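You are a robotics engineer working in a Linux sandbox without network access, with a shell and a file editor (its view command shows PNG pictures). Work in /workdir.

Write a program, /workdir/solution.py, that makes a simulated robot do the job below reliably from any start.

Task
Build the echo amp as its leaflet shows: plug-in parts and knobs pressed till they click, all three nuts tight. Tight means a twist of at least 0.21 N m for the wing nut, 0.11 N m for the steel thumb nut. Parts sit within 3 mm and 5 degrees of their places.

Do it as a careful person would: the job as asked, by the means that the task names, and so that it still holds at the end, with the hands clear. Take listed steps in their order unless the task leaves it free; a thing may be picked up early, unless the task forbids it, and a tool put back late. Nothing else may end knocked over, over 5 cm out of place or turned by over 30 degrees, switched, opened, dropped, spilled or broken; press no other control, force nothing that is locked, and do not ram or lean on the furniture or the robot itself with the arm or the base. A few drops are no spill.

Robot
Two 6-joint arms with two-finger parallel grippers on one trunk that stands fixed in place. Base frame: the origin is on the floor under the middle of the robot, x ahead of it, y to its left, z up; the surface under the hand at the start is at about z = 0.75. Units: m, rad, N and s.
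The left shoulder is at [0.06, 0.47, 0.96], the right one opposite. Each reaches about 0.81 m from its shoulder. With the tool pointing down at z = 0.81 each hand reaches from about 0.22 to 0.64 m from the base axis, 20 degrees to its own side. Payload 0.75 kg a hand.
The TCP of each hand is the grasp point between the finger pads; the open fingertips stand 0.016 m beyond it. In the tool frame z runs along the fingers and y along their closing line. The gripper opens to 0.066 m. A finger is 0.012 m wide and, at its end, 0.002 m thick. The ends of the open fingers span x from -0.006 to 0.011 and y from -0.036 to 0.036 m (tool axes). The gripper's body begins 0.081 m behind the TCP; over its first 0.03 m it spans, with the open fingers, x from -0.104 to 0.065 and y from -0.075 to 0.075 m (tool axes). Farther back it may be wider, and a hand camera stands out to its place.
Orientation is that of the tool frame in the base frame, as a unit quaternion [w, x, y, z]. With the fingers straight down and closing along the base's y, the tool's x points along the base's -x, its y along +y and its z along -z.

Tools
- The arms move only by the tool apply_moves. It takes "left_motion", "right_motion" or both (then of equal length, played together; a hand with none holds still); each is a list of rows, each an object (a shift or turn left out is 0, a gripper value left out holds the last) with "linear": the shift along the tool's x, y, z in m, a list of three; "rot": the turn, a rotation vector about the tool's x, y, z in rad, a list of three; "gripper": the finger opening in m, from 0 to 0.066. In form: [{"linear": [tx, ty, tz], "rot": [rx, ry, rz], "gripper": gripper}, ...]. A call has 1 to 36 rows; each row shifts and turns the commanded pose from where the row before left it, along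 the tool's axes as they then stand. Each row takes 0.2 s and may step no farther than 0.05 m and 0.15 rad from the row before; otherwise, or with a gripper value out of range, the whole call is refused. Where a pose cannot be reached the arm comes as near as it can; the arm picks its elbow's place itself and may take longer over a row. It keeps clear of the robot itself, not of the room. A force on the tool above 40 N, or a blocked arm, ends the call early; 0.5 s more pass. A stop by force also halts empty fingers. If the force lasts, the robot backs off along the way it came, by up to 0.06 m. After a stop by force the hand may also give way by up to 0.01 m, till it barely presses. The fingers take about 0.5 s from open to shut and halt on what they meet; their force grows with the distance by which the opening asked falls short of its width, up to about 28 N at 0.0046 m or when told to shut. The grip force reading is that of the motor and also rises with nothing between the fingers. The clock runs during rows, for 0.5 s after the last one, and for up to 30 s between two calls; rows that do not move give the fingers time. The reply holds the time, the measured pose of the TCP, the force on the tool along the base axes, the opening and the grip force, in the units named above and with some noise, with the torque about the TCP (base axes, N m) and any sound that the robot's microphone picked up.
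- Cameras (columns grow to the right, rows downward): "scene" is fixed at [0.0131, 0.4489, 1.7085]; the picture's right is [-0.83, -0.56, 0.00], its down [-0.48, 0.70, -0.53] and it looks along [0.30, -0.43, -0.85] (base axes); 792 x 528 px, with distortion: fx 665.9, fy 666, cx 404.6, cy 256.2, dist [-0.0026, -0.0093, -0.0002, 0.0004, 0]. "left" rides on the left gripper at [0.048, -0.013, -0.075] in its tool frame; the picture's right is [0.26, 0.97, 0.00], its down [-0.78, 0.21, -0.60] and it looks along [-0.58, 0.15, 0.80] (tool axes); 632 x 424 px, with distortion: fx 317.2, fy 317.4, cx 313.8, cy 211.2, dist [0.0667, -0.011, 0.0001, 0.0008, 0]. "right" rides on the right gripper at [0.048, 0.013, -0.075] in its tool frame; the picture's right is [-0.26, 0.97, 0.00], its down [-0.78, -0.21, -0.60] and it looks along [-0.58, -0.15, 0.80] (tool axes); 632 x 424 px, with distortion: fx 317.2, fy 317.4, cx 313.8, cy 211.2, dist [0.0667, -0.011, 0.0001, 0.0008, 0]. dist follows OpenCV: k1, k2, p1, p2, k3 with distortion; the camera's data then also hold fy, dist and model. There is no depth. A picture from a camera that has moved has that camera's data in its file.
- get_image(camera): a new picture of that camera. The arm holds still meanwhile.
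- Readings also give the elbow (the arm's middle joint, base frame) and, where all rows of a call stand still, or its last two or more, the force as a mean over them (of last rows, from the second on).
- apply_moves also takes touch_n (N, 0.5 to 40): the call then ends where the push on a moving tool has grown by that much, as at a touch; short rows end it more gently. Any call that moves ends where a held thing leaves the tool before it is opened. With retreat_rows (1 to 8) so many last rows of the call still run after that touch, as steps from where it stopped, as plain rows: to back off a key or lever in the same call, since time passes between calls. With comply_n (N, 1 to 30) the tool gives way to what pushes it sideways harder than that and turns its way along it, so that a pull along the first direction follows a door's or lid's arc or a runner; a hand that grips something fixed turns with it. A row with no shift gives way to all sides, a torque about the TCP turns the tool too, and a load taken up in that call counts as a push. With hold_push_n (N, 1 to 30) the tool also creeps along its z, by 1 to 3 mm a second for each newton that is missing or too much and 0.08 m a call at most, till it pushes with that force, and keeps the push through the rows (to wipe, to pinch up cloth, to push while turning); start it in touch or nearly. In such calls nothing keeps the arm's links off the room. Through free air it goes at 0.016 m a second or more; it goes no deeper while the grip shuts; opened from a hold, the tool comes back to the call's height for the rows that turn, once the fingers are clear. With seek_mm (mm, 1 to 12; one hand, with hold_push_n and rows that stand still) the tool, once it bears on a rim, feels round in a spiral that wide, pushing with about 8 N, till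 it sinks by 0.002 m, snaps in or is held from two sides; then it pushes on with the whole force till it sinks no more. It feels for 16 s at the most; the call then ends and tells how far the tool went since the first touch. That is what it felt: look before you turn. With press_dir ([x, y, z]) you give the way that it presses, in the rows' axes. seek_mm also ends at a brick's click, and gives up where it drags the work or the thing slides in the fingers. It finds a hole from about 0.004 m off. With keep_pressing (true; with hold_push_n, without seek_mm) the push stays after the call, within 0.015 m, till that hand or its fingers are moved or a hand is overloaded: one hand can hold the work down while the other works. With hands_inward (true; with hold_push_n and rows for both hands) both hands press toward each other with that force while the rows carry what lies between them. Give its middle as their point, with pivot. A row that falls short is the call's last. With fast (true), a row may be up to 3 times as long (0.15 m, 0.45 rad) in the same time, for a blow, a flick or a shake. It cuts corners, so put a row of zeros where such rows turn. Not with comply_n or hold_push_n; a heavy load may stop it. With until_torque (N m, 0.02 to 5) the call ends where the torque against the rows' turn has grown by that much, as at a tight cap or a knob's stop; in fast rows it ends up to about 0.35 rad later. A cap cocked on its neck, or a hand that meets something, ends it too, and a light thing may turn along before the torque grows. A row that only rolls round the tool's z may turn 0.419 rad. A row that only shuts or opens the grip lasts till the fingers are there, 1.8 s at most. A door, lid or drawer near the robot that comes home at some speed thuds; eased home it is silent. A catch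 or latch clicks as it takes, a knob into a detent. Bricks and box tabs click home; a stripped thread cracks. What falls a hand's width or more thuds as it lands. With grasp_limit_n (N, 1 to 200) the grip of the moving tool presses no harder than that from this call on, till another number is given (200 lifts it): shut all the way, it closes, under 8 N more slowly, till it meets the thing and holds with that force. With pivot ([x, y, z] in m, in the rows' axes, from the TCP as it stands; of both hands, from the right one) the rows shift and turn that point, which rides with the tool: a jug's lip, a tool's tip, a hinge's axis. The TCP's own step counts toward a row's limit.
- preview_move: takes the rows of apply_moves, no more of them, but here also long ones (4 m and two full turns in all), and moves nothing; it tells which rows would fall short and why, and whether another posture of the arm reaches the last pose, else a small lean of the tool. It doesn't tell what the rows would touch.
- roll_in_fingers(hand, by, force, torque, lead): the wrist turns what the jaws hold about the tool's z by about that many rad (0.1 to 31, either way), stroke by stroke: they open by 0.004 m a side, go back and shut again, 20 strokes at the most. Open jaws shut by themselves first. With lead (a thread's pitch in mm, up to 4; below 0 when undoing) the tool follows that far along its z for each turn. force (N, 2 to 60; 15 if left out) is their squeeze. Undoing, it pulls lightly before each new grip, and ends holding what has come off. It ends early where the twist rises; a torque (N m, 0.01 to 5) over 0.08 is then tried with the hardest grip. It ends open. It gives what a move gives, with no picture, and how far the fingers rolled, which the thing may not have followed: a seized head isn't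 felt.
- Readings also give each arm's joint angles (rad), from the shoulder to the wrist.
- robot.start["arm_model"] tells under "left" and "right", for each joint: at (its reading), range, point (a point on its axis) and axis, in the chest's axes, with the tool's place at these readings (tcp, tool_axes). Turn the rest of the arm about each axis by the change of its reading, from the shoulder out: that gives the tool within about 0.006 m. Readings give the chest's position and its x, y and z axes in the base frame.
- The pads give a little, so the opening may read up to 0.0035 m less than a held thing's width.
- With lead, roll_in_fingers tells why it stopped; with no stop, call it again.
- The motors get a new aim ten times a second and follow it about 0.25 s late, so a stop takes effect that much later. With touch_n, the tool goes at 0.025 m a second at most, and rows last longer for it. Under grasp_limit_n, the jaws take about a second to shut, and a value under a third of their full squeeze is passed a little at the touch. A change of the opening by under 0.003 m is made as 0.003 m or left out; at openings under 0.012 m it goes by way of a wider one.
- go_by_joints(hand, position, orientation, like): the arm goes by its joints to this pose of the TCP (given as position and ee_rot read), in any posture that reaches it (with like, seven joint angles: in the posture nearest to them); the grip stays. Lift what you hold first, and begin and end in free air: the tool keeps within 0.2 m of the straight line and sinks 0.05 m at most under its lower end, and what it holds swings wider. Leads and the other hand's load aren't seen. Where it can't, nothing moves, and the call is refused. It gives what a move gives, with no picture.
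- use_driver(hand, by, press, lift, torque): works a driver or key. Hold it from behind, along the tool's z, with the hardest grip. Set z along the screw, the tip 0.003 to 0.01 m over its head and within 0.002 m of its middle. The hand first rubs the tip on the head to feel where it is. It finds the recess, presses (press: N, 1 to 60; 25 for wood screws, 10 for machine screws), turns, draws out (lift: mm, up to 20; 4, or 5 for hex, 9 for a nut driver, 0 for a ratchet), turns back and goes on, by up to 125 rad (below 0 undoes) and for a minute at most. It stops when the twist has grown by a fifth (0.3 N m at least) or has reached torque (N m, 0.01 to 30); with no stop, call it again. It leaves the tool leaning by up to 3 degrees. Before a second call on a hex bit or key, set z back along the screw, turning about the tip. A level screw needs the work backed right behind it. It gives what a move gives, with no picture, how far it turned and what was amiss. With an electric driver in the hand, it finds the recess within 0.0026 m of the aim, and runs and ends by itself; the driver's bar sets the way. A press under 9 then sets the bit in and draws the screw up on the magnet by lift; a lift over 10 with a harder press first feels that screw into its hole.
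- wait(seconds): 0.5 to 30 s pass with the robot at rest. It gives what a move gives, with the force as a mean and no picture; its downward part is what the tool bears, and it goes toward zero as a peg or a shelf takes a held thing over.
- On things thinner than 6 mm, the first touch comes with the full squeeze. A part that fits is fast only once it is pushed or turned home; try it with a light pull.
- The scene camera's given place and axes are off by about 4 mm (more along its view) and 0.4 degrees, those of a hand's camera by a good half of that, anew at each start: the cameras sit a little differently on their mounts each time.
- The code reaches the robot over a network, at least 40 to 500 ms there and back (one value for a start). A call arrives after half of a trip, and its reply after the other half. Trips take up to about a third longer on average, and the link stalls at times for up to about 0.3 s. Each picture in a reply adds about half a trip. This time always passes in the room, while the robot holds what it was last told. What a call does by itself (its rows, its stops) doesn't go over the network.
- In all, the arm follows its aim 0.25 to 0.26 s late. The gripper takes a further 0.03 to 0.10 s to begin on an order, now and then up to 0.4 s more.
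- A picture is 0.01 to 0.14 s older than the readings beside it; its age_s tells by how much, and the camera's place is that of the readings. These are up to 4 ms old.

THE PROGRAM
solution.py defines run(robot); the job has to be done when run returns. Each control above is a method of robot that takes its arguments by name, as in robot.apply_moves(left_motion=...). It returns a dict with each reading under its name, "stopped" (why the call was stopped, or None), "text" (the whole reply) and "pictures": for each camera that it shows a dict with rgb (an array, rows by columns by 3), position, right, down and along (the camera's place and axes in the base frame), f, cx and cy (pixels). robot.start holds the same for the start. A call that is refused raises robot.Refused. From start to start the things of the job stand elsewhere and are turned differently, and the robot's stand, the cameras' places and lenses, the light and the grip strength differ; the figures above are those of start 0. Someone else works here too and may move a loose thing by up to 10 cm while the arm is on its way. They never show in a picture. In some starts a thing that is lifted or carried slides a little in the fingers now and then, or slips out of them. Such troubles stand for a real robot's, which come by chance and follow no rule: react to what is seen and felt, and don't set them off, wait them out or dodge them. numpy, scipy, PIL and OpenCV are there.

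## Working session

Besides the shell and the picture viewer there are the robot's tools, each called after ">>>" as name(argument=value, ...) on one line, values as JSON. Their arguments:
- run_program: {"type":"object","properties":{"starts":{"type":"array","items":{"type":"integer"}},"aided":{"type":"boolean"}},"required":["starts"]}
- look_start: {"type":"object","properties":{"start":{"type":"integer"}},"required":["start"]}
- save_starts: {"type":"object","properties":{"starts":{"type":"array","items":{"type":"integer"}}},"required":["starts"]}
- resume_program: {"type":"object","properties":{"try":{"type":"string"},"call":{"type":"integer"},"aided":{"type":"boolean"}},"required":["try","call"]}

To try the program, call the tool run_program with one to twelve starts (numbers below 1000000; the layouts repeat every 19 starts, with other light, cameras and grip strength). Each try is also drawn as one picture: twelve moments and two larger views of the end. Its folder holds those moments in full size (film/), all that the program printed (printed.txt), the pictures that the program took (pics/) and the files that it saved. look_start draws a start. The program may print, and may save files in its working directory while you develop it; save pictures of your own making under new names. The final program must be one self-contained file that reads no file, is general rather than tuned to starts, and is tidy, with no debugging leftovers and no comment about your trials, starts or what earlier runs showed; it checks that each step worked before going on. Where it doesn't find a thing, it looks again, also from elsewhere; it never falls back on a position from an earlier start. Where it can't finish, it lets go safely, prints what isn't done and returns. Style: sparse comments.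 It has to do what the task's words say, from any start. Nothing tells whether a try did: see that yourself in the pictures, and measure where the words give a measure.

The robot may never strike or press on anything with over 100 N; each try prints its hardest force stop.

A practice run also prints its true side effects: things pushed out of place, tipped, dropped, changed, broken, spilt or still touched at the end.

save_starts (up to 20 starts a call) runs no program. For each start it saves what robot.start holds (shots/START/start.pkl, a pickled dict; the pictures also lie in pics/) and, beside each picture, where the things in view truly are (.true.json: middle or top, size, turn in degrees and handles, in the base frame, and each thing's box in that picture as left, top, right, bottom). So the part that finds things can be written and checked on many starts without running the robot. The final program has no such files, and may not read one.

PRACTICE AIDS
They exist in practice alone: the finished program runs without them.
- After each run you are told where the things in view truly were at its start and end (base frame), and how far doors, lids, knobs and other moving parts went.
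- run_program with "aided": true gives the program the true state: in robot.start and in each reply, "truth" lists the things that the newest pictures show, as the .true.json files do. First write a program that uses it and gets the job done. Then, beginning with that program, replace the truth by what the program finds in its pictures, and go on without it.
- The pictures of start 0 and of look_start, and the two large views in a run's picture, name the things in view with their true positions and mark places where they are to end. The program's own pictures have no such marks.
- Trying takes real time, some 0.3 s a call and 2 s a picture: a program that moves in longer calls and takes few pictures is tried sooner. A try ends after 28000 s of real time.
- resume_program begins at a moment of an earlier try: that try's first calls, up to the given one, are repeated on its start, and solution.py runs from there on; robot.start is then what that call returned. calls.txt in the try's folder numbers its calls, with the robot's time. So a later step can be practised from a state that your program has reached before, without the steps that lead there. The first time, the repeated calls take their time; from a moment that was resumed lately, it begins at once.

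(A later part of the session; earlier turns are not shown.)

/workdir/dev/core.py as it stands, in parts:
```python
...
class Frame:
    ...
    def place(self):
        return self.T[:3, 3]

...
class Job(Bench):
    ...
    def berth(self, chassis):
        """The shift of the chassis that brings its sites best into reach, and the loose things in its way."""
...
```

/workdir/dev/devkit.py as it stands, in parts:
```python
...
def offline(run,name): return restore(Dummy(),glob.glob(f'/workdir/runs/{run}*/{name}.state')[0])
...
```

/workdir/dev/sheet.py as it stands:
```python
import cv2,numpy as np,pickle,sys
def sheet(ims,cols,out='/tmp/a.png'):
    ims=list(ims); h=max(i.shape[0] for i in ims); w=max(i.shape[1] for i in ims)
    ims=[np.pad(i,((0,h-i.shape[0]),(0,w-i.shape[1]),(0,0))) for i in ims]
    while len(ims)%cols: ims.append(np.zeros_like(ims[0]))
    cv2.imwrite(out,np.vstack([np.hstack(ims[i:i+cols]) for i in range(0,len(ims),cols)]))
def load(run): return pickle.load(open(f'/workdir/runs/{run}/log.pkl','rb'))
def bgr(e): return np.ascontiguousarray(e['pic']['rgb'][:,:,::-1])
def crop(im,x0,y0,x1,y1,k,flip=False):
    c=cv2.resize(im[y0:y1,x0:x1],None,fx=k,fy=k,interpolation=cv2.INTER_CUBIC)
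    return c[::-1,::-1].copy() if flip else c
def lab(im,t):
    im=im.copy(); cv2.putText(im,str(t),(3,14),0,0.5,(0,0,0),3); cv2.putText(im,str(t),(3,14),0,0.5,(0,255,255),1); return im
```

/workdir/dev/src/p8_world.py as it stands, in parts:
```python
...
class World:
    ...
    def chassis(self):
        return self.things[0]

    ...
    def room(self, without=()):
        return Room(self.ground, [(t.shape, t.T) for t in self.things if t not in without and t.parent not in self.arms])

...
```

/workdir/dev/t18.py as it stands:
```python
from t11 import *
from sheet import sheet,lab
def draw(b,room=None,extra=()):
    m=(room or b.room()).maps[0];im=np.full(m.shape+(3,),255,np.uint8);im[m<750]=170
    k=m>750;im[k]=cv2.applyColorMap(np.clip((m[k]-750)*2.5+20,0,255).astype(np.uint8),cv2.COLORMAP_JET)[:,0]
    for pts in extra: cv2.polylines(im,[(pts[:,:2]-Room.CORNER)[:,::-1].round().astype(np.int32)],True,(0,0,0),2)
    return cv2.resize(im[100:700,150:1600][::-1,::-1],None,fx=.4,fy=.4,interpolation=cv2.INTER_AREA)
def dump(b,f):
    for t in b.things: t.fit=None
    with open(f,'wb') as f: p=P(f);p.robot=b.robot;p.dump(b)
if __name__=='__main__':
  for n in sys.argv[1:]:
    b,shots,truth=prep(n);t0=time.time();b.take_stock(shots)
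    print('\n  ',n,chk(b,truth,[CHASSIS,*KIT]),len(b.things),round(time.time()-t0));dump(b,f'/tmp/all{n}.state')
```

```bash
cd /workdir/dev; grep -nE "^ *(92[6-9]|93[0-9]|94[0-9]|95[0-5])\b" ../runs/064_start208/calls.txt | cut -c1-150; python3 show.py 064_start208 fn 114 115 116 117 118 120; cat src/p5_arm.py | sed -n 60,244p
```

```text
926:926 1399.8 s go_by_joints
927:927 1400.7 s go_by_joints
928:928 1401.7 s go_by_joints
929:929 1402.6 s go_by_joints
930:930 1403.5 s go_by_joints
931:931 1404.5 s go_by_joints
932:932 1405.6 s apply_moves
933:933 1406.6 s go_by_joints
934:934 1406.8 s get_image
935:935 1408.6 s apply_moves
936:936 1410.0 s apply_moves
937:937 1410.2 s get_image
938:938 1411.5 s go_by_joints
939:939 1412.5 s go_by_joints
940:940 1413.4 s go_by_joints
941:941 1414.3 s go_by_joints
942:942 1415.3 s go_by_joints
943:943 1416.5 s apply_moves
944:944 1417.7 s apply_moves
945:945 1418.0 s get_image
946:946 1419.1 s go_by_joints
947:947 1420.1 s go_by_joints
948:948 1420.3 s get_image
949:949 1421.5 s go_by_joints
950:950 1422.4 s go_by_joints
951:951 1423.5 s apply_moves
952:952 1424.5 s go_by_joints
953:953 1424.7 s get_image
954:954 1432.9 s apply_moves
955:955 1435.8 s apply_moves
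        self.slot = kalman.add(self, block_diag(np.eye(6) * (1.5 * DEG) ** 2, np.diag(sag ** 2), WOBBLE))
        self.held, self.hold, self.load, self.opening, self.heard, self.parked = None, None, 0.0, 66.0, "", False
        self.read, self.q, self.lead, self.offset, self.gain = None, None, np.zeros(6), np.zeros(6), None
        self.take_in(start)
        self.read = pose(1000 * np.array(model["tcp"]) + chest.round(), Rotation.from_matrix(
            np.array(model["tool_axes"]).T).as_matrix())
        self.mount = inverse(self.read) @ camera_pose(start["pictures"][name])
        self.aim = self.exact_joints()
        self.camera = Frame(kalman, self, self.mount, spread(2.5, 0.25))
        self.refresh()

    def take_in(self, reply):
        w, x, y, z = reply[f"{self.name}_ee_rot"]
        self.reply = reply
        self.q = np.array(reply[f"{self.name}_joint angles"])[[0, 1, 3, 4, 5, 6]] * self.signs
        self.gap = 1000 * reply[f"{self.name}_finger_gap"]
        self.force = np.array(reply[f"{self.name}_contact_force"])
        self.moved_to(pose(1000 * np.array(reply[f"{self.name}_position"]), Rotation.from_quat([x, y, z, w]).as_matrix()))

    def moved_to(self, read):
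        if self.read is not None:
            step = twist_between(self.read, read)
            self.forget(norm(step[:3]) / 150 + norm(step[3:]) / 1.5)
        self.read = read
        self.refresh()

    def forget(self, amount):
        kept, last = np.exp(-amount), slice(self.slot.stop - 6, self.slot.stop)
        self.state[12:] *= kept
        self.kalman.cov[last] *= kept
        self.kalman.cov[:, last] *= kept
        self.kalman.cov[last, last] += (1 - kept ** 2) * WOBBLE

    def torques(self, q):
        T, points, axes = chain(q)
        masses = [(points[2], 9, 2), (points[3], 6, 3), (apply(T, (-20, 0, -85)), 6, 6), (T[:3, 3], self.load, 6)]
        return sum(weight / 1000 * (axes * np.cross(at - points, -UP)).sum(1) * (np.arange(6) < carriers)
                   for at, weight, carriers in masses)

    def bend(self, q):
        return self.state[:6] + self.state[6:12] * self.torques(q)

    def twists(self, q):
        T, points, axes = chain(q)
        return np.c_[np.cross(axes, T[:3, 3] - points), axes].T

    def refresh(self):
        unread = inverse(chain(self.q)[0]) @ shifted(self.read, -self.shoulder)
        self.local = nudged(shifted(chain(self.q + self.bend(self.q))[0] @ unread, self.shoulder), self.state[12:])

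    def jacobian(self):
        J, twists = np.zeros((6, len(self.kalman.cov))), self.twists(self.q + self.bend(self.q))
        J[:, self.slot] = np.c_[twists, twists * self.torques(self.q), np.eye(6)]
        return J

    def correct(self, step):
        self.state += step
        self.refresh()

    def exact_joints(self):
        """The joint readings, made finer by the pose reading."""
        weight = np.r_[np.full(3, 1 / 0.04), np.full(3, 1 / 6e-4)]
        J = self.twists(self.q) * weight[:, None]
        miss = twist_between(shifted(chain(self.q)[0], self.shoulder), self.read) * weight
        return self.q + np.linalg.solve(J.T @ J + np.eye(6) / 3e-4 ** 2, J.T @ miss)

    def spare_reach(self, T):
        return joints_for(shifted(T, -self.shoulder))[1]

    def joints(self, T):
        """The joint readings at which the tool truly has this pose."""
        q = joints_for(shifted(nudged(T, -self.state[12:]), -self.shoulder))[0]
        return q - self.bend(q)

    def trail(self, motion):
        return SAG + BAND * np.tanh(motion / 0.006) + self.lean_on(self.load * UP, self.place)

    def call(self, control, **arguments):
        reply = getattr(self.robot, control)(**arguments)
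        self.take_in(reply)
        self.heard += "".join(line for line in reply["text"].splitlines() if line.startswith("heard"))
        if reply["stopped"] or "out of reach" in reply["text"]:
            self.aim, self.lead = self.exact_joints(), np.zeros(6)
        if reply["stopped"]:
            raise (Overloaded if "force" in reply["stopped"] else Stopped)(reply["stopped"])

    def follow(self, path, opening=None):
        """Plays joint aims as rows; slowly with a load, and near full stretch, where friction reads as a large force."""
        aims, fastest = [self.aim], 0.8 if self.held else 1
        for q in path:
            fine = chain(np.linspace(aims[-1], q, 21))[0]
            shift, swing = norm(np.diff(fine[:, :3, 3], axis=0)), norm(np.diff(fine[:, :3, :3], axis=0)).max(1)
            length = max(20 * shift.max() / 46, 20 * swing.max() / 0.12, np.abs(q - aims[-1]).max() / 0.14)
            count = int(length / np.clip(min(q[2], aims[-1][2]) - 0.2, 0.45, fastest) ** 2) + 1
            aims += list(np.linspace(aims[-1], q, count + 1)[1:])
        poses = chain(np.array(aims))[0]
        steps = [inverse(a) @ b for a, b in zip(poses, poses[1:])]
        self.opening = self.opening if opening is None else opening
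        rows = [{"linear": (s[:3, 3] / 1000).tolist(), "rot": turn_vector(s[:3, :3]).tolist(),
                 "gripper": float(self.opening) / 1000} for s in steps]
        for k in range(0, len(rows), 36):
            self.aim = aims[min(k + 36, len(rows))]
            self.call("apply_moves", **{f"{self.name}_motion": rows[k:k + 36]})

    def pause(self):
        self.call("wait", seconds=0.5)

    def grip(self, opening):
        try:
            self.follow([self.aim], opening)
        except Stopped:
            self.follow([self.aim], opening)

    def line(self, A, B, pace=25.0):
        """Joint angles along a straight way from one true pose to another."""
        step = twist_between(A, B)
        count = int(max(norm(step[:3]) / pace, norm(step[3:]) / 0.1)) + 1
        return [self.joints(nudged(A, step * (k + 1) / count)) for k in range(count)]

    def go(self, q):
        """One smooth move of the joints to these aims."""
        T = shifted(chain(q)[0], self.shoulder)
        x, y, z, w = Rotation.from_matrix(T[:3, :3]).as_quat()
        before, self.aim = self.aim, q
        try:
            self.call("go_by_joints", hand=self.name, position=(T[:3, 3] / 1000).tolist(),
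                      orientation=[w, x, y, z], like=np.insert(q * self.signs, 2, 0).tolist())
        except self.robot.Refused:
            self.aim = before
            self.follow([q, q])

    def reach(self, T):
        q = self.joints(T)
        self.go(q + self.lead + self.trail(q - self.exact_joints()))

    def land(self, T):
        """Comes down to T from a hop in which all joints move. They trail alike each time, so it learns."""
        q = self.joints(T)
        J = (lever(T[:3, 3], apply(T, PINCH)) @ self.twists(q))[:3]
        sway = np.r_[1, -np.linalg.solve(J[:, 1:4], J[:, 0]), 0, 2.5]
        size = self.held.shape.radius if self.held else 1
        up = self.joints(raised(T, HOP)) + SWAY * sway * min(1, 3.2 / np.abs(sway).max(), 80 / size)
        self.go(up + self.lead + self.trail(up - q))
        self.offset = self.lead + self.trail(q - up)
        self.go(q + self.offset)
        self.lead = np.clip(self.lead + 0.5 * np.clip(q - self.exact_joints(), -0.006, 0.006), -0.012, 0.012)

    def sink(self, depth):
        """Goes on straight down after a landing."""
        q = self.aim - self.offset
        self.go(joints_for(raised(chain(q)[0], -depth))[0] + self.offset)

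    def lean_on(self, force, point):
        """Leads the joints so that the tool, where it stands, bears on this point with this force."""
        wrench = np.r_[force, np.cross(point - self.place, force)]
        return self.twists(self.q).T @ wrench / STIFFNESS

    def relax(self):
        self.go(self.exact_joints() + SAG)

    def rise(self, height):
        start, short = self.T, 0.0
        for _ in range(int(height / 40) + 4):
            if self.place[Z] > start[Z, 3] + height - 3:
                return
            part = min(height, self.place[Z] - start[Z, 3] + 40)
            self.reach(raised(start, part + short))
            short = np.clip(short + start[Z, 3] + part - self.place[Z], 0, 15)

    def twist(self, angle, pace, limit=np.inf):
        """Rolls in steps, by this angle or up to a torque. The joint is a spring: its lag tells the torque at each step."""
        start, turned, torques = self.aim, 0.0, [0.0]
        angle = min(angle, HIGHEST[5] - start[5])
        while turned < angle and torques[-1] < limit:
            turned = min(turned + (pace if torques[-1] < 0.7 * limit else 0.13), angle)
            self.go(start + turned * np.eye(6)[5])
            torques.append((self.aim - self.exact_joints())[5] * STIFFNESS[5] / 1000)
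        return np.array(torques[1:])

    def picture(self):
        picture = self.robot.get_image(camera=self.name)["pictures"][self.name]
        self.moved_to(camera_pose(picture) @ inverse(self.mount))
        return picture
```

View /tmp/a.png

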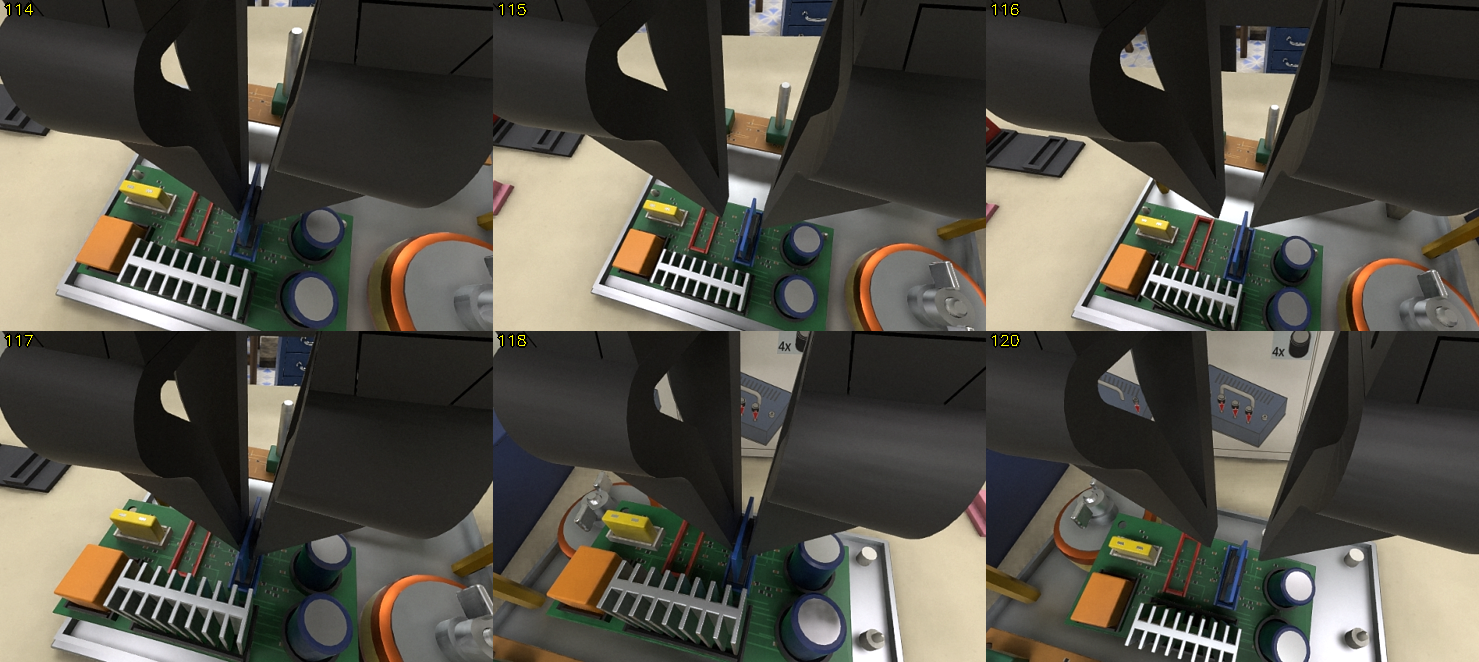

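```bash
cd /workdir/dev; cat > t41.py <<'E'
from devkit import *
import sys
ims=[]
for run in sys.argv[1:]:
    b=offline(run,'s1_0')
    print(run,b.berth(b.chassis)[0],b.chassis.place.round())
    m=b.room().maps[0][100:650,300:1500];g=b.ground[100:650,300:1500]
    im=np.zeros(m.shape+(3,),np.uint8);im[...,1]=np.clip((m-750)*4+60*(m>750),0,255);im[...,2]=np.clip((g-750)*4+90*(g>750),0,255)
    ims.append(im[::-1,::-1])
cv2.imwrite('/tmp/a.png',np.vstack(ims))
E
ls -d ../runs/*_start{36,93,131,207}; python3 t41.py 064_start207 $(basename $(ls -d ../runs/05[0-7]_start{36,93,131} 2>/dev/null| tail -1)); cat src/p8_world.py
```

```text
../runs/051_start36
../runs/052_start36
../runs/057_start93
../runs/058_start131
../runs/059_start131
../runs/064_start207
   berth [-20.  10.   0.] 80.0 []
064_start207 [-20.  10.   0.] [449. -17. 750.]
   berth [-20.  10.   0.] 80.1 []
057_start93 [-20.  10.   0.] [449. -18. 750.]
# ---------------------------------------------------------------- the table and its things

LYING = np.diag(np.r_[1, 1, 0.3, 0.6 * DEG, 0.6 * DEG, 3 * DEG] ** 2)
PROPPED = spread((1, 1, 3), (2, 2, 3))
ASKEW = spread(3, 5)
UNCALIBRATED = spread((15, 15, 12), (4, 4, 6))
ROUGH = spread((6, 6, 1.5), (0.5, 0.5, 8))
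SLIPPED = spread((3, 3, 3), (5, 5, 3))
NUDGED = spread((4, 4, 0.3), (0.5, 0.5, 6))
JOLTED = spread((0.7, 0.7, 0), (0, 0, 0.25))
SHOVED = spread((4, 4, 0), (0, 0, 2))
SET_DOWN = spread((1.5, 1.5, 0.3), (0.4, 0.4, 3))
HAULED = spread((3, 3, 1), (0.1, 0.1, 2))
SEATED = spread((0.6, 0.6, 0.2), (0.25, 0.25, 1))
THREADED = spread((0.3, 0.3, 0.5), (0.3, 0.3, 1))
REGRASP = 3.0
LARGE_MARKS, SMALL_MARKS = (HOOD, MAIN, CHASSIS), (TONE, NUT, KNOB)
IN_HAND = spread((1.5, 0.6, 1.0), (1, 2, 1.5))
FINGERS = {side: finger_shape(side, 0) for side in (-1, 1)}
FINGER_COVERS = {side: finger_shape(side, 1.0) for side in (-1, 1)}


class Thing(Frame):
    def __init__(self, kalman, kind, T, cov):
        super().__init__(kalman, None, T, cov)
        self.kind, self.shape, self.name, self.mounted = kind, kind.shape, kind.name, kind is CHASSIS
        self.top_known, self.two_way = not kind.badge, kind.lies or tilt_of(T) > 1
        self.regrasps, self.askew, self.fit = 0, False, None

    @property
    def middle(self):
        return apply(self.T, self.shape.middle)

    @property
    def perched(self):
        return not self.parent and self.kind.perch > 2 and self.place[Z] > TABLE_Z + 2 and tilt_of(self.T) < 0.3


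class Site:
    """Where a part belongs: on which other site, how high above its seat it enters, and which points must line up."""

    def __init__(self, kind, under, place, entry=0.0, keys=((0, 0, 0),), play=0.6, clicks=False, torque=0.0):
        self.kind, self.under, self.local, self.entry = kind, under, pose(place), entry
        self.keys, self.play, self.clicks, self.torque = np.array(keys, float), play, clicks, torque
        self.part, self.arm, self.done = None, None, False

    @property
    def base(self):
        return self.under.part

    @property
    def T(self):
        return (self.base or self.under).T @ self.local

    def miss(self, thing):
        """How far the thing's key points are off sideways, and how high above the seat."""
        off = apply(inverse(self.T) @ thing.T, self.keys) - self.keys
        return norm(off[:, :2]).max(), off[:, Z].mean()

    def adopt(self, part, height, cov):
        """From now on the part rides on the amp, so high above its seat."""
        self.part, part.mounted = part, True
        part.reset(self.base, self.local @ pose((0, 0, height), about(Z, yaw_of(inverse(self.T) @ part.T))), cov)

    def disown(self):
        """Counts the part as loose again."""
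        self.part.attach(None)
        self.part.mounted, self.part = False, None


def leaflet(chassis):
    """The sites in the order of the leaflet's steps."""
    def socket(kind, x, y, *_, **options):
        return Site(kind, main, (x, y, 1.6), 4.7, clicks=True, **options)

    root = Site(CHASSIS, None, (0, 0, 0))
    root.part = chassis
    tone = Site(TONE, root, (0, -46, 30), 8.5, [(-71, 6, 0), (71, 6, 0)], 0.8)
    main = Site(MAIN, root, (34, 30, 17.1), 8.5, [(-53, -22, 0), (53, -22, 0)], 0.8)
    return [Site(RING, root, (*POST, 7), 46), Site(DISC, root, (*POST, 33), 20),
            Site(WING, root, (*POST, 41.7), 11.3, torque=0.21), tone, main,
            socket(FUSE, *SOCKETS["fuse"]), socket(RELAY, *SOCKETS["relay"]), *(socket(CAP, *at) for at in CAP_SOCKETS),
            socket(SINK, *SOCKETS["sink"], keys=[(-20, 0, 0), (20, 0, 0)]),
            socket(BLUE_MODULE, *SOCKETS["blue"]), socket(RED_MODULE, *SOCKETS["red"]),
            Site(HOOD, root, (0, 0, 7), 15.4, [(*at, 0) for at in STUDS], 0.9),
            *(Site(NUT, root, (*at, 61), 11, torque=0.11) for at in STUDS),
            *(Site(KNOB, tone, (x, 0, 33), 12, clicks=True) for x, _ in SHAFTS)]


class World:
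    """The table with its things, as far as the cameras have shown them."""

    def __init__(self, robot):
        self.robot, self.kalman, self.things = robot, Filter(), []
        self.arms = [Arm(robot, self.kalman, name) for name in HANDS]
        self.ground, self.searched = np.full(Room.SIZE, TABLE_Z, np.float32), PLAN[..., X] < 660
        self.sites, self.origins, self.lost, self.in_vain, self.amp_seen = [], {}, {}, 0, False

    @property
    def chassis(self):
        return self.things[0]

    def other(self, arm):
        return self.arms[arm is self.arms[0]]

    def add(self, kind, T, cov):
        self.things.append(Thing(self.kalman, kind, T, cov))
        return self.things[-1]

    def forget(self, thing):
        """Strikes a loose thing off, so that it is looked for anew."""
        self.things.remove(thing)
        self.lost[thing.kind] = thing.place

    def lose(self, thing, how):
        if not thing.mounted:
            self.forget(thing)
        raise Failed(f"the {thing.name} {how}")

    def all_of(self, kind):
        return [thing for thing in self.things if thing.kind is kind]

    def loose(self):
        return [thing for thing in self.things if not thing.mounted and not thing.parent]

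    def on_amp(self, thing):
        points = apply(inverse(self.chassis.T) @ thing.T, thing.shape.points)
        return (np.abs(points[:, :2]) < CHASSIS.shape.high[:2] - 5).all(1).any()

    def bodies(self, without=()):
        return [(thing.shape, thing.T) for thing in self.things if thing not in without]

    def room(self, without=()):
        return Room(self.ground, [(t.shape, t.T) for t in self.things if t not in without and t.parent not in self.arms])

    def view(self, arm, picture=None):
        picture = picture or arm.picture()
        tool = inverse(arm.camera.local)
        own = [(FINGER_COVERS[side], tool @ pose((0, side * arm.gap / 2, 0))) for side in (-1, 1)]
        return View(picture, arm.camera.T, own, arm.gain)

    def fit(self, view, H, shape, T, others, doubt=0):
        cov = self.kalman.doubt(H) + doubt
        J = view.jacobian(apply(T, shape.middle)[None], T[:3, 3])[0]
        reach = min(3 * np.sqrt(np.linalg.eigvalsh(J @ cov @ J.T).max()), 45)
        return view.track(shape, T, cov, others, reach if reach > 4 else 0)

    def accept(self, view, arm, H, T, fit, floor):
        soften = np.linalg.inv(np.eye(6) + fit.info @ floor)
        self.kalman.update(H, soften @ fit.info, soften @ (fit.info @ twist_between(T, fit.T) + fit.pull))
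        view.camera = arm.camera.T

    def measure(self, view, arm, thing, doubt=None, least=0.55):
        """Fits a known thing to the picture and, if it matches, learns from that. With doubt, it may have shifted."""
        if not view.shows(thing.middle, thing.shape.radius):
            return False
        T, others = thing.T, [(t.shape, t.T) for t in self.things if t is not thing]
        if thing.kind in (BLUE_MODULE, RED_MODULE) and thing.perched:
            others.append((RACK, T))
        H = thing.against(arm.camera)
        mover = self.chassis if doubt is SHOVED else thing
        fit = self.fit(view, H, thing.shape, T, others)
        if doubt is not None and fit.share < 0.9:
            A = lever(mover.place, thing.place)
            fits = [self.fit(view, H, thing.shape, T, others, A @ doubt @ A.T)]
            fits += [view.track(thing.shape, T, self.kalman.doubt(H) + doubt, others, start=raised(T, -sag))
                     for sag in (0, 4, 8, 12) if thing is arm.held]
            wider = max(fits, key=lambda fit: fit.share * min(fit.count, 30))
            if wider.share > max(fit.share + 0.08, 0.55) and wider.count > 60 * (doubt is SHOVED):
                fit = wider
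        thing.fit = fit
        if fit.share < (0.4 if thing is arm.held else least) or fit.count < 15:
            return False
        step = twist_between(T, fit.T)
        surprise = (step @ fit.info @ step - 2 * np.trace(fit.info @ self.kalman.doubt(H))) / fit.count - 0.7
        if doubt is not None and surprise > 0:
            mover.loosen(doubt * min(surprise / 25, 1))
        size, ray = thing.shape.radius, thing.middle - view.camera[:3, 3]
        floor = spread(0.12, 0.15 / size / DEG)
        floor[:3, :3] += np.outer(ray, ray) * ((0.5 if thing is arm.held else 0.2) / size) ** 2
        self.accept(view, arm, H, T, fit, floor)
        return True

    def measure_fingers(self, arm, picture=None):
        view = self.view(arm, picture)
        view.own = []
        for side in (-1, 1):
            T = arm.T @ pose((0, side * arm.gap / 2, 0))
            H = arm.against(arm.camera, T[:3, 3])
            fit = self.fit(view, H, FINGERS[side], T, [])
            if fit.share > 0.6:
                self.accept(view, arm, H, T, fit, spread(0.3, 0.3))

    def bearings(self, view, arm, but=None):
        """Measures parts of the amp, which may have slid as a whole. Tells whether one was seen."""
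        seen = False
        for kind in LARGE_MARKS + SMALL_MARKS:
            for mark in self.all_of(kind):
                if mark.mounted and mark is not but:
                    seen |= self.measure(view, arm, mark, SHOVED if kind in LARGE_MARKS and not seen else None)
        return seen

    def look(self, arm, thing, doubt=None, at_amp=False):
        """Measures a thing in a new picture, and the amp too if asked. Tells whether the thing was seen."""
        view = self.view(arm)
        self.amp_seen = at_amp and self.bearings(view, arm, thing)
        return self.measure(view, arm, thing, doubt)

    def recall(self, shot):
        """The view of an earlier picture, from where its camera is now believed to have been."""
        arm, reply, picture = shot
        arm.take_in(reply)
        arm.moved_to(camera_pose(picture) @ inverse(arm.mount))
        return self.view(arm, picture)

    def scans(self, shots, without=()):
        return [Scan(self.recall(shot), self.bodies(without)) for shot in shots]

    def sightings(self, shots):
        """Guesses at the chassis in single pictures of an arm whose errors are still unknown, the best first."""
        found = []
        for shot in shots:
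            scan = Scan(self.recall(shot), [])
            found += [(merit, T, shot) for merit, T in find([scan], CHASSIS, CHASSIS.usual, PLAN[..., X] < 640, 2, UNCALIBRATED)[:1]]
            if found and found[-1][0] > 1.25:
                break
        return sorted((guess for guess in found if guess[0] > 0.75), key=lambda guess: -guess[0])

    def anchor(self, shots):
        """Finds the chassis, and by it the arms' largest errors."""
        found = [self.sightings([shot for shot in shots if shot[0] is arm]) for arm in self.arms]
        pairs = [(a, b) for a, b in itertools.product(*found) if norm(twist_between(a[1], b[1]) * (1, 1, 1, 0, 0, 250)) < 120]
        if not pairs:
            raise Failed("the chassis is not in sight")
        pair = max(pairs, key=lambda pair: pair[0][0] + pair[1][0])
        chassis = self.add(CHASSIS, CHASSIS.resting(pair[0][1]), spread((60, 60, 1), (0.1, 0.1, 20)))
        for _, T, shot in pair:
            view, arm = self.recall(shot), shot[0]
            H = chassis.against(arm.camera)
            fit = view.track(chassis.shape, chassis.T, self.kalman.doubt(H), start=T)
            self.accept(view, arm, H, chassis.T, fit, spread(1, 0.5))
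        self.study(shots, chassis)

    def study(self, shots, thing):
        """Measures a thing in all these pictures, the surest ones first."""
        for least in (0.8, 0.7, 0.55):
            shots = [shot for shot in shots if not self.measure(self.recall(shot), shot[0], thing, least=least)]

    def candidates(self, shots, scans, kind, count):
        """Guesses at things of a kind, as merit, pose and doubt. Near where one was lost, it may have fallen anyhow."""
        cov = (PROPPED if kind is TONE else LYING) + ROUGH
        found = find(scans, kind, kind.usual, self.searched, count + 2, cov)
        askew = []
        if kind in self.lost:
            near, loose = norm(PLAN - self.lost[kind][:2]) < 160 + 80 * self.in_vain, self.loose()
            over_amp = [Scan(self.recall(shot), [(t.shape, t.T) for t in loose], self.bodies(loose)) for shot in shots]
            for rest in kind.rests:
                found += find(scans, kind, kind.poses([rest]), near & self.searched, count + 1, cov)
                askew += find_askew(over_amp, kind, rest, near, ASKEW) if kind.shape.radius > 25 else []
        return ([(merit, kind.resting(T), cov - ROUGH * (0, 0, 1, 1, 1, 0)) for merit, T in found]
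                + [(merit - 0.08, T, ASKEW) for merit, T in askew])

    def discover(self, shots, scans, kind):
        """Adds the missing things of a kind that the pictures show."""
        count, grey = KIT[kind] - len(self.all_of(kind)), np.ptp(kind.shape.colour[:3]) < 20
        least = np.clip(1.07 - 0.07 * self.in_vain, 0.8, 1.0 if grey else 0.85)
        print("|" + kind.name[:4], end="")  # DEV
        for merit, T, cov in sorted(self.candidates(shots, scans, kind, count), key=first, reverse=True):
            middle = apply(T, kind.shape.middle)
            if all(norm(middle - thing.middle) > 12 for thing in self.things):  # DEV
                print(f" {merit:.2f}" + "a" * (cov is ASKEW) + "*" * int(count and merit > least), end="")  # DEV
            if count and merit > least and all(norm(middle - thing.middle) > 12 for thing in self.things):
                count -= 1
                thing = self.add(kind, T, cov)
                thing.askew = cov is ASKEW
                self.study([shots[k] for k in best_scans(self.scans(shots, self.things) if thing.askew else scans, kind.shape, T, 3)]
                           if kind.shape.radius < 50 else shots, thing)
                for scan in scans:
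                    scan.leave_out([(thing.shape, thing.T)])

    def chart(self, scans):
        """Maps what stands on the table besides the kit."""
        heights = relief(scans, self.bodies())
        self.searched = (heights >= TABLE_Z) & (heights <= TABLE_Z + CLUTTER) & (PLAN[..., X] > TABLE_EDGE - 10)
        cells = [np.clip((Room.CORNER[k] + np.arange(Room.SIZE[k]) - PLAN[0, 0, k]) / PACE + 0.5, 0, PLAN.shape[k] - 1)
                 for k in (X, Y)]
        self.ground = heights[np.ix_(*(axis.astype(int) for axis in cells))]
        for thing in self.things:
            if thing.perched:
                Room.stamp(self.ground, apply(thing.T, thing.shape.footprint(-6 if thing.kind is MAIN else 4)))

    def confirm(self, shots, scans, thing, least=0.6):
        """Tells whether the best pictures show the thing where it is believed to be."""
        seen = [self.measure(self.recall(shots[k]), shots[k][0], thing, SHOVED if thing.mounted else SET_DOWN, least)
                for k in best_scans(scans, thing.shape, thing.T, 4)]
        print("   unconfirmed", thing.name, seen) if 2 * sum(seen) < len(seen) else None  # DEV
        return 2 * sum(seen) >= len(seen)

    def track_down(self, shots, scans, mark):
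        """Finds the amp again by one of its parts, after it has been shoved."""
        chassis, before = self.chassis, self.chassis.T
        for _, T in find(scans, mark.kind, mark.kind.usual, norm(PLAN - mark.middle[:2]) < 200, 3, PROPPED + ROUGH):
            T = T if T[:3, X] @ before[:3, X] > 0 else half_turned(T, mark.shape)
            chassis.reset(None, CHASSIS.resting(T @ inverse(mark.T) @ chassis.T), HAULED)
            self.study(shots, mark)
            if self.confirm(shots, scans, mark):
                return
        chassis.reset(None, before, HAULED)

    def review(self, shots):
        """Makes sure of the amp, and forgets the loose things that are no longer where they were."""
        for shot in shots:
            self.bearings(self.recall(shot), shot[0])
        loose, scans = self.loose(), self.scans(shots, self.things)
        mark = next(mark for kind in LARGE_MARKS for mark in self.all_of(kind) if mark.mounted)
        if not self.confirm(shots, scans, mark):
            if len(loose) == len(self.things) - 1:
                return self.things.clear()
            self.track_down(shots, scans, mark)
        scans = self.scans(shots, loose)
        for thing in loose:
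            if not self.confirm(shots, scans, thing):
                self.forget(thing)

    def search_sites(self, shots):
        """Looks whether lost parts stand at the sites that they were brought to."""
        for site in self.sites:
            if site.arm and not site.part and site.kind in self.missing():
                thing = self.add(site.kind, raised(site.T, 3 * (site.torque > 0)), spread((1, 1, 3), (1, 1, 10)))
                if self.confirm(shots, self.scans(shots, self.things), thing, 0.7) and site.miss(thing)[0] < 3:
                    site.adopt(thing, site.miss(thing)[1], SEATED)
                    site.done = not (site.clicks or site.torque) and site.miss(thing)[1] < 2
                else:
                    self.things.remove(thing)

    def take_stock(self, shots):
        """Finds the kit in the pictures of a tour, the large parts first, as they teach the arms' errors."""
        for arm in self.arms:
            arm.gain = np.median([View(picture, camera_pose(picture)).gain for taker, _, picture in shots if taker is arm], 0)
        if self.things:
            self.review(shots)
        if not self.things:
            self.anchor(shots)
        for kind in self.missing():
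            if kind.shape.radius > 50:
                self.discover(shots, self.scans(shots), kind)
        scans = self.scans(shots)
        self.chart(scans)
        for _ in range(2):
            for kind in self.missing():
                self.discover(shots, scans, kind)
            self.chart(scans)
        self.search_sites(shots)
        self.in_vain = self.in_vain + 1 if self.missing() else 0

    def missing(self):
        return [kind for kind, count in KIT.items() if len(self.all_of(kind)) < count]
```

View /tmp/a.png

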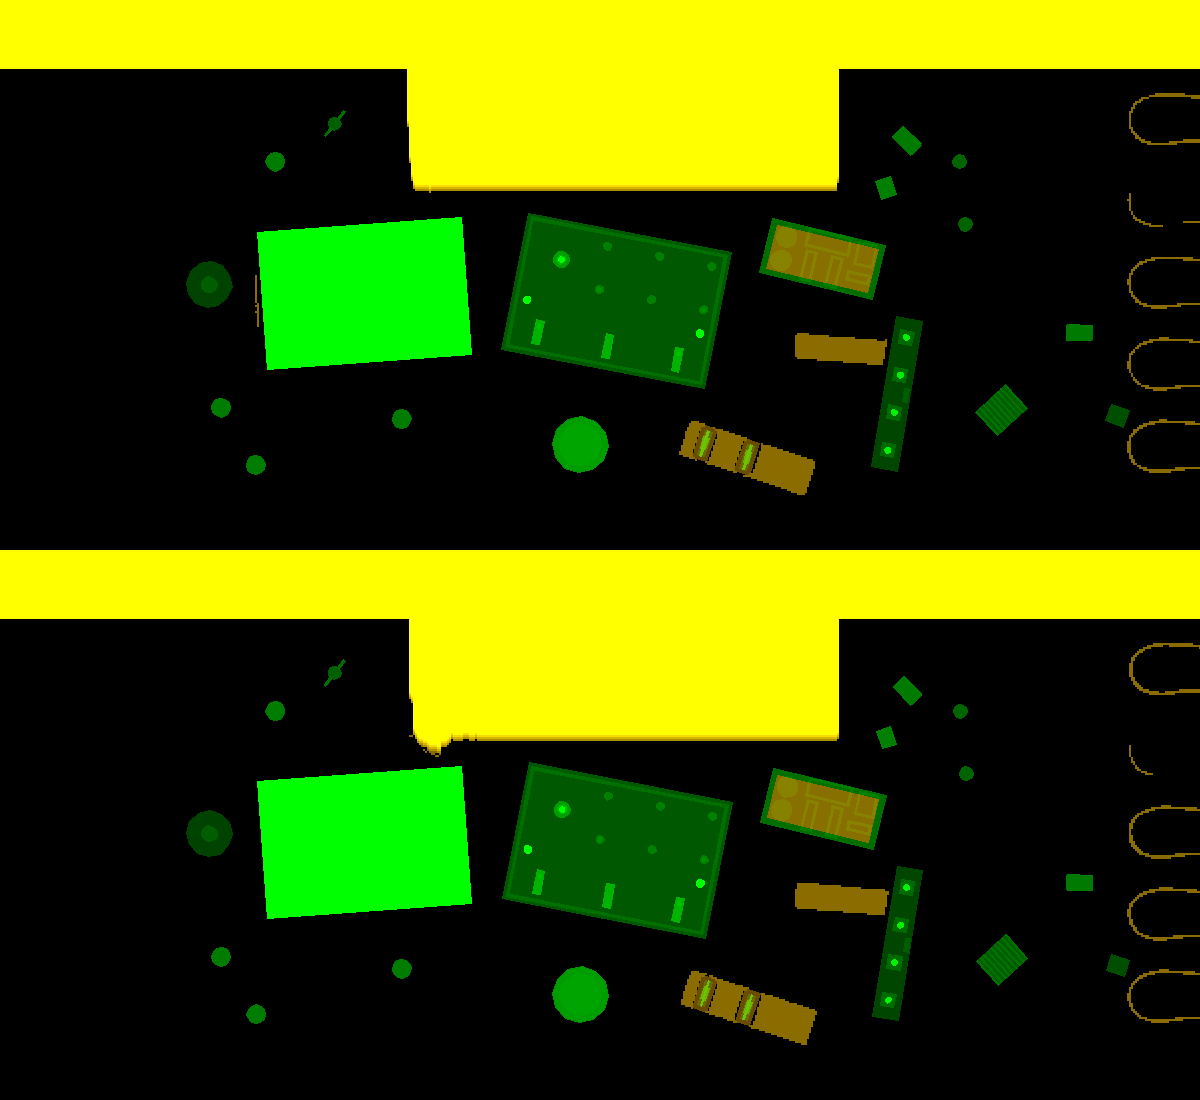

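```bash
cd /workdir/dev; python3 show.py 064_start206 sn 21 23 24 26 27 28 29 30; grep -h "berth" ../runs/05[0-7]_*/log.txt ../runs/064_*/log.txt >/dev/null; for l in $(seq 0 18); do for d in $(ls -d ../runs/05[0-7]_* ../runs/064_* | tac); do s=${d##*start}; if [ $((s%19)) = $l ] && grep -qs berth $d/log.txt; then echo "$l $(basename $d) $(grep -m1 berth $d/log.txt)"; break; fi; done; done; cat t23.py
```

```text
0 064_start209    berth [-140.   30.    0.] 7.0 ['clamp disc']
1 057_start77    berth [-140.  -10.    0.] 11.6 ['ring transformer', 'thumb nut']
2 057_start78    berth [-150.  -20.    0.] 13.0 ['ring transformer', 'fuse']
3 055_start60    berth [-160.   10.    0.] 9.0 ['ring transformer', 'capacitor']
4 055_start61    berth [-110.   30.    0.] 6.0 ['capacitor']
5 055_start62    berth [-130.  -20.    0.] 4.6 ['ring transformer']
6 055_start63    berth [-130.    0.    0.] 9.8 ['knob']
7 055_start64    berth [-140.  -70.    0.] 13.0 ['ring transformer', 'thumb nut']
8 057_start84    berth [-140.  -50.    0.] 5.3 ['thumb nut']
9 055_start66    berth [-150.   60.    0.] 26.0 ['ring transformer', 'wing nut']
10 064_start200    berth [-100.  -30.    0.] 9.5 ['ring transformer', 'fuse']
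11 064_start201    berth [-140.   20.    0.] 7.7 ['ring transformer']
12 064_start202    berth [-150.  -10.    0.] 10.6 ['ring transformer', 'relay']
13 064_start203    berth [-70. -40.   0.] 23.0 ['tone board']
14 064_start204    berth [-10.  20.   0.] 14.3 []
15 064_start205    berth [-90.  10.   0.] 16.6 ['clamp disc']
16 064_start206    berth [-60. -20.   0.] 20.3 ['ring transformer']
17 064_start207    berth [-20.  10.   0.] 80.0 []
18 064_start208    berth [-10.  10.   0.] 20.9 []
# offline dry run of the plans
from t18 import *
def dry(b,verbose=False):
    b.__class__=Job;b.ground[:141]=np.minimum(b.ground[:141],749)
    ch=b.chassis;b.sites=leaflet(ch);out=[]
    def lift(thing,site):
        b.unblock(thing);arm,g,tu,stop=core_plan(b,thing,site);thing.local=thing.local@tu;G=thing.T@thing.kind.tools[g]
        out.append(('' if site else thing.name[:4]+':')+f'{arm.name[0]}{180-tilt_of(G)/DEG:.0f}'+(f'>{180-tilt_of((site.T if stop is None else stop)@thing.kind.tools[g])/DEG:.0f}'))
        if stop is None: out[-1]+=f'({b.total:.0f})';return arm
        thing.local=stop
    b.lift=lift
    def haul(chassis,goal):
        costs=b.costs(b.room([chassis]),CHASSIS,[chassis.T,goal],0.3).sum(0)[...,0];out.append(f'haul{costs.min():.1f}');chassis.local=goal
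    b.haul=haul
    b.make_room()
    for site in b.sites:
        out.append('|'+site.kind.name[:4])
        def insert(thing,site):
            try: b.fetch(thing,site)
            except Failed as e: out.append('FAILED!!!');print('  ',thing.name,thing.middle.round(),'here');why(b,thing,thing.T);print('   site',site.T[:3,3].round());why(b,thing,site.T,top=2)
            site.part,thing.mounted,site.done=thing,True,True;thing.reset(site.base,site.local,SEATED)
        b.insert=insert;b.screw=b.reseat=lambda s:0
        b.fill(site)
    if '-q' not in os.environ.get('Q',''): print('   ',' '.join(out))
import devkit;core_plan=devkit._plan;devkit.save=lambda *a:0
if __name__=='__main__':
  for n in sys.argv[1:]:
    b=restore(Dummy(),f'/tmp/all{n}.state');print(n,int(n)%19,b.chassis.place.round())
    dry(b)
```

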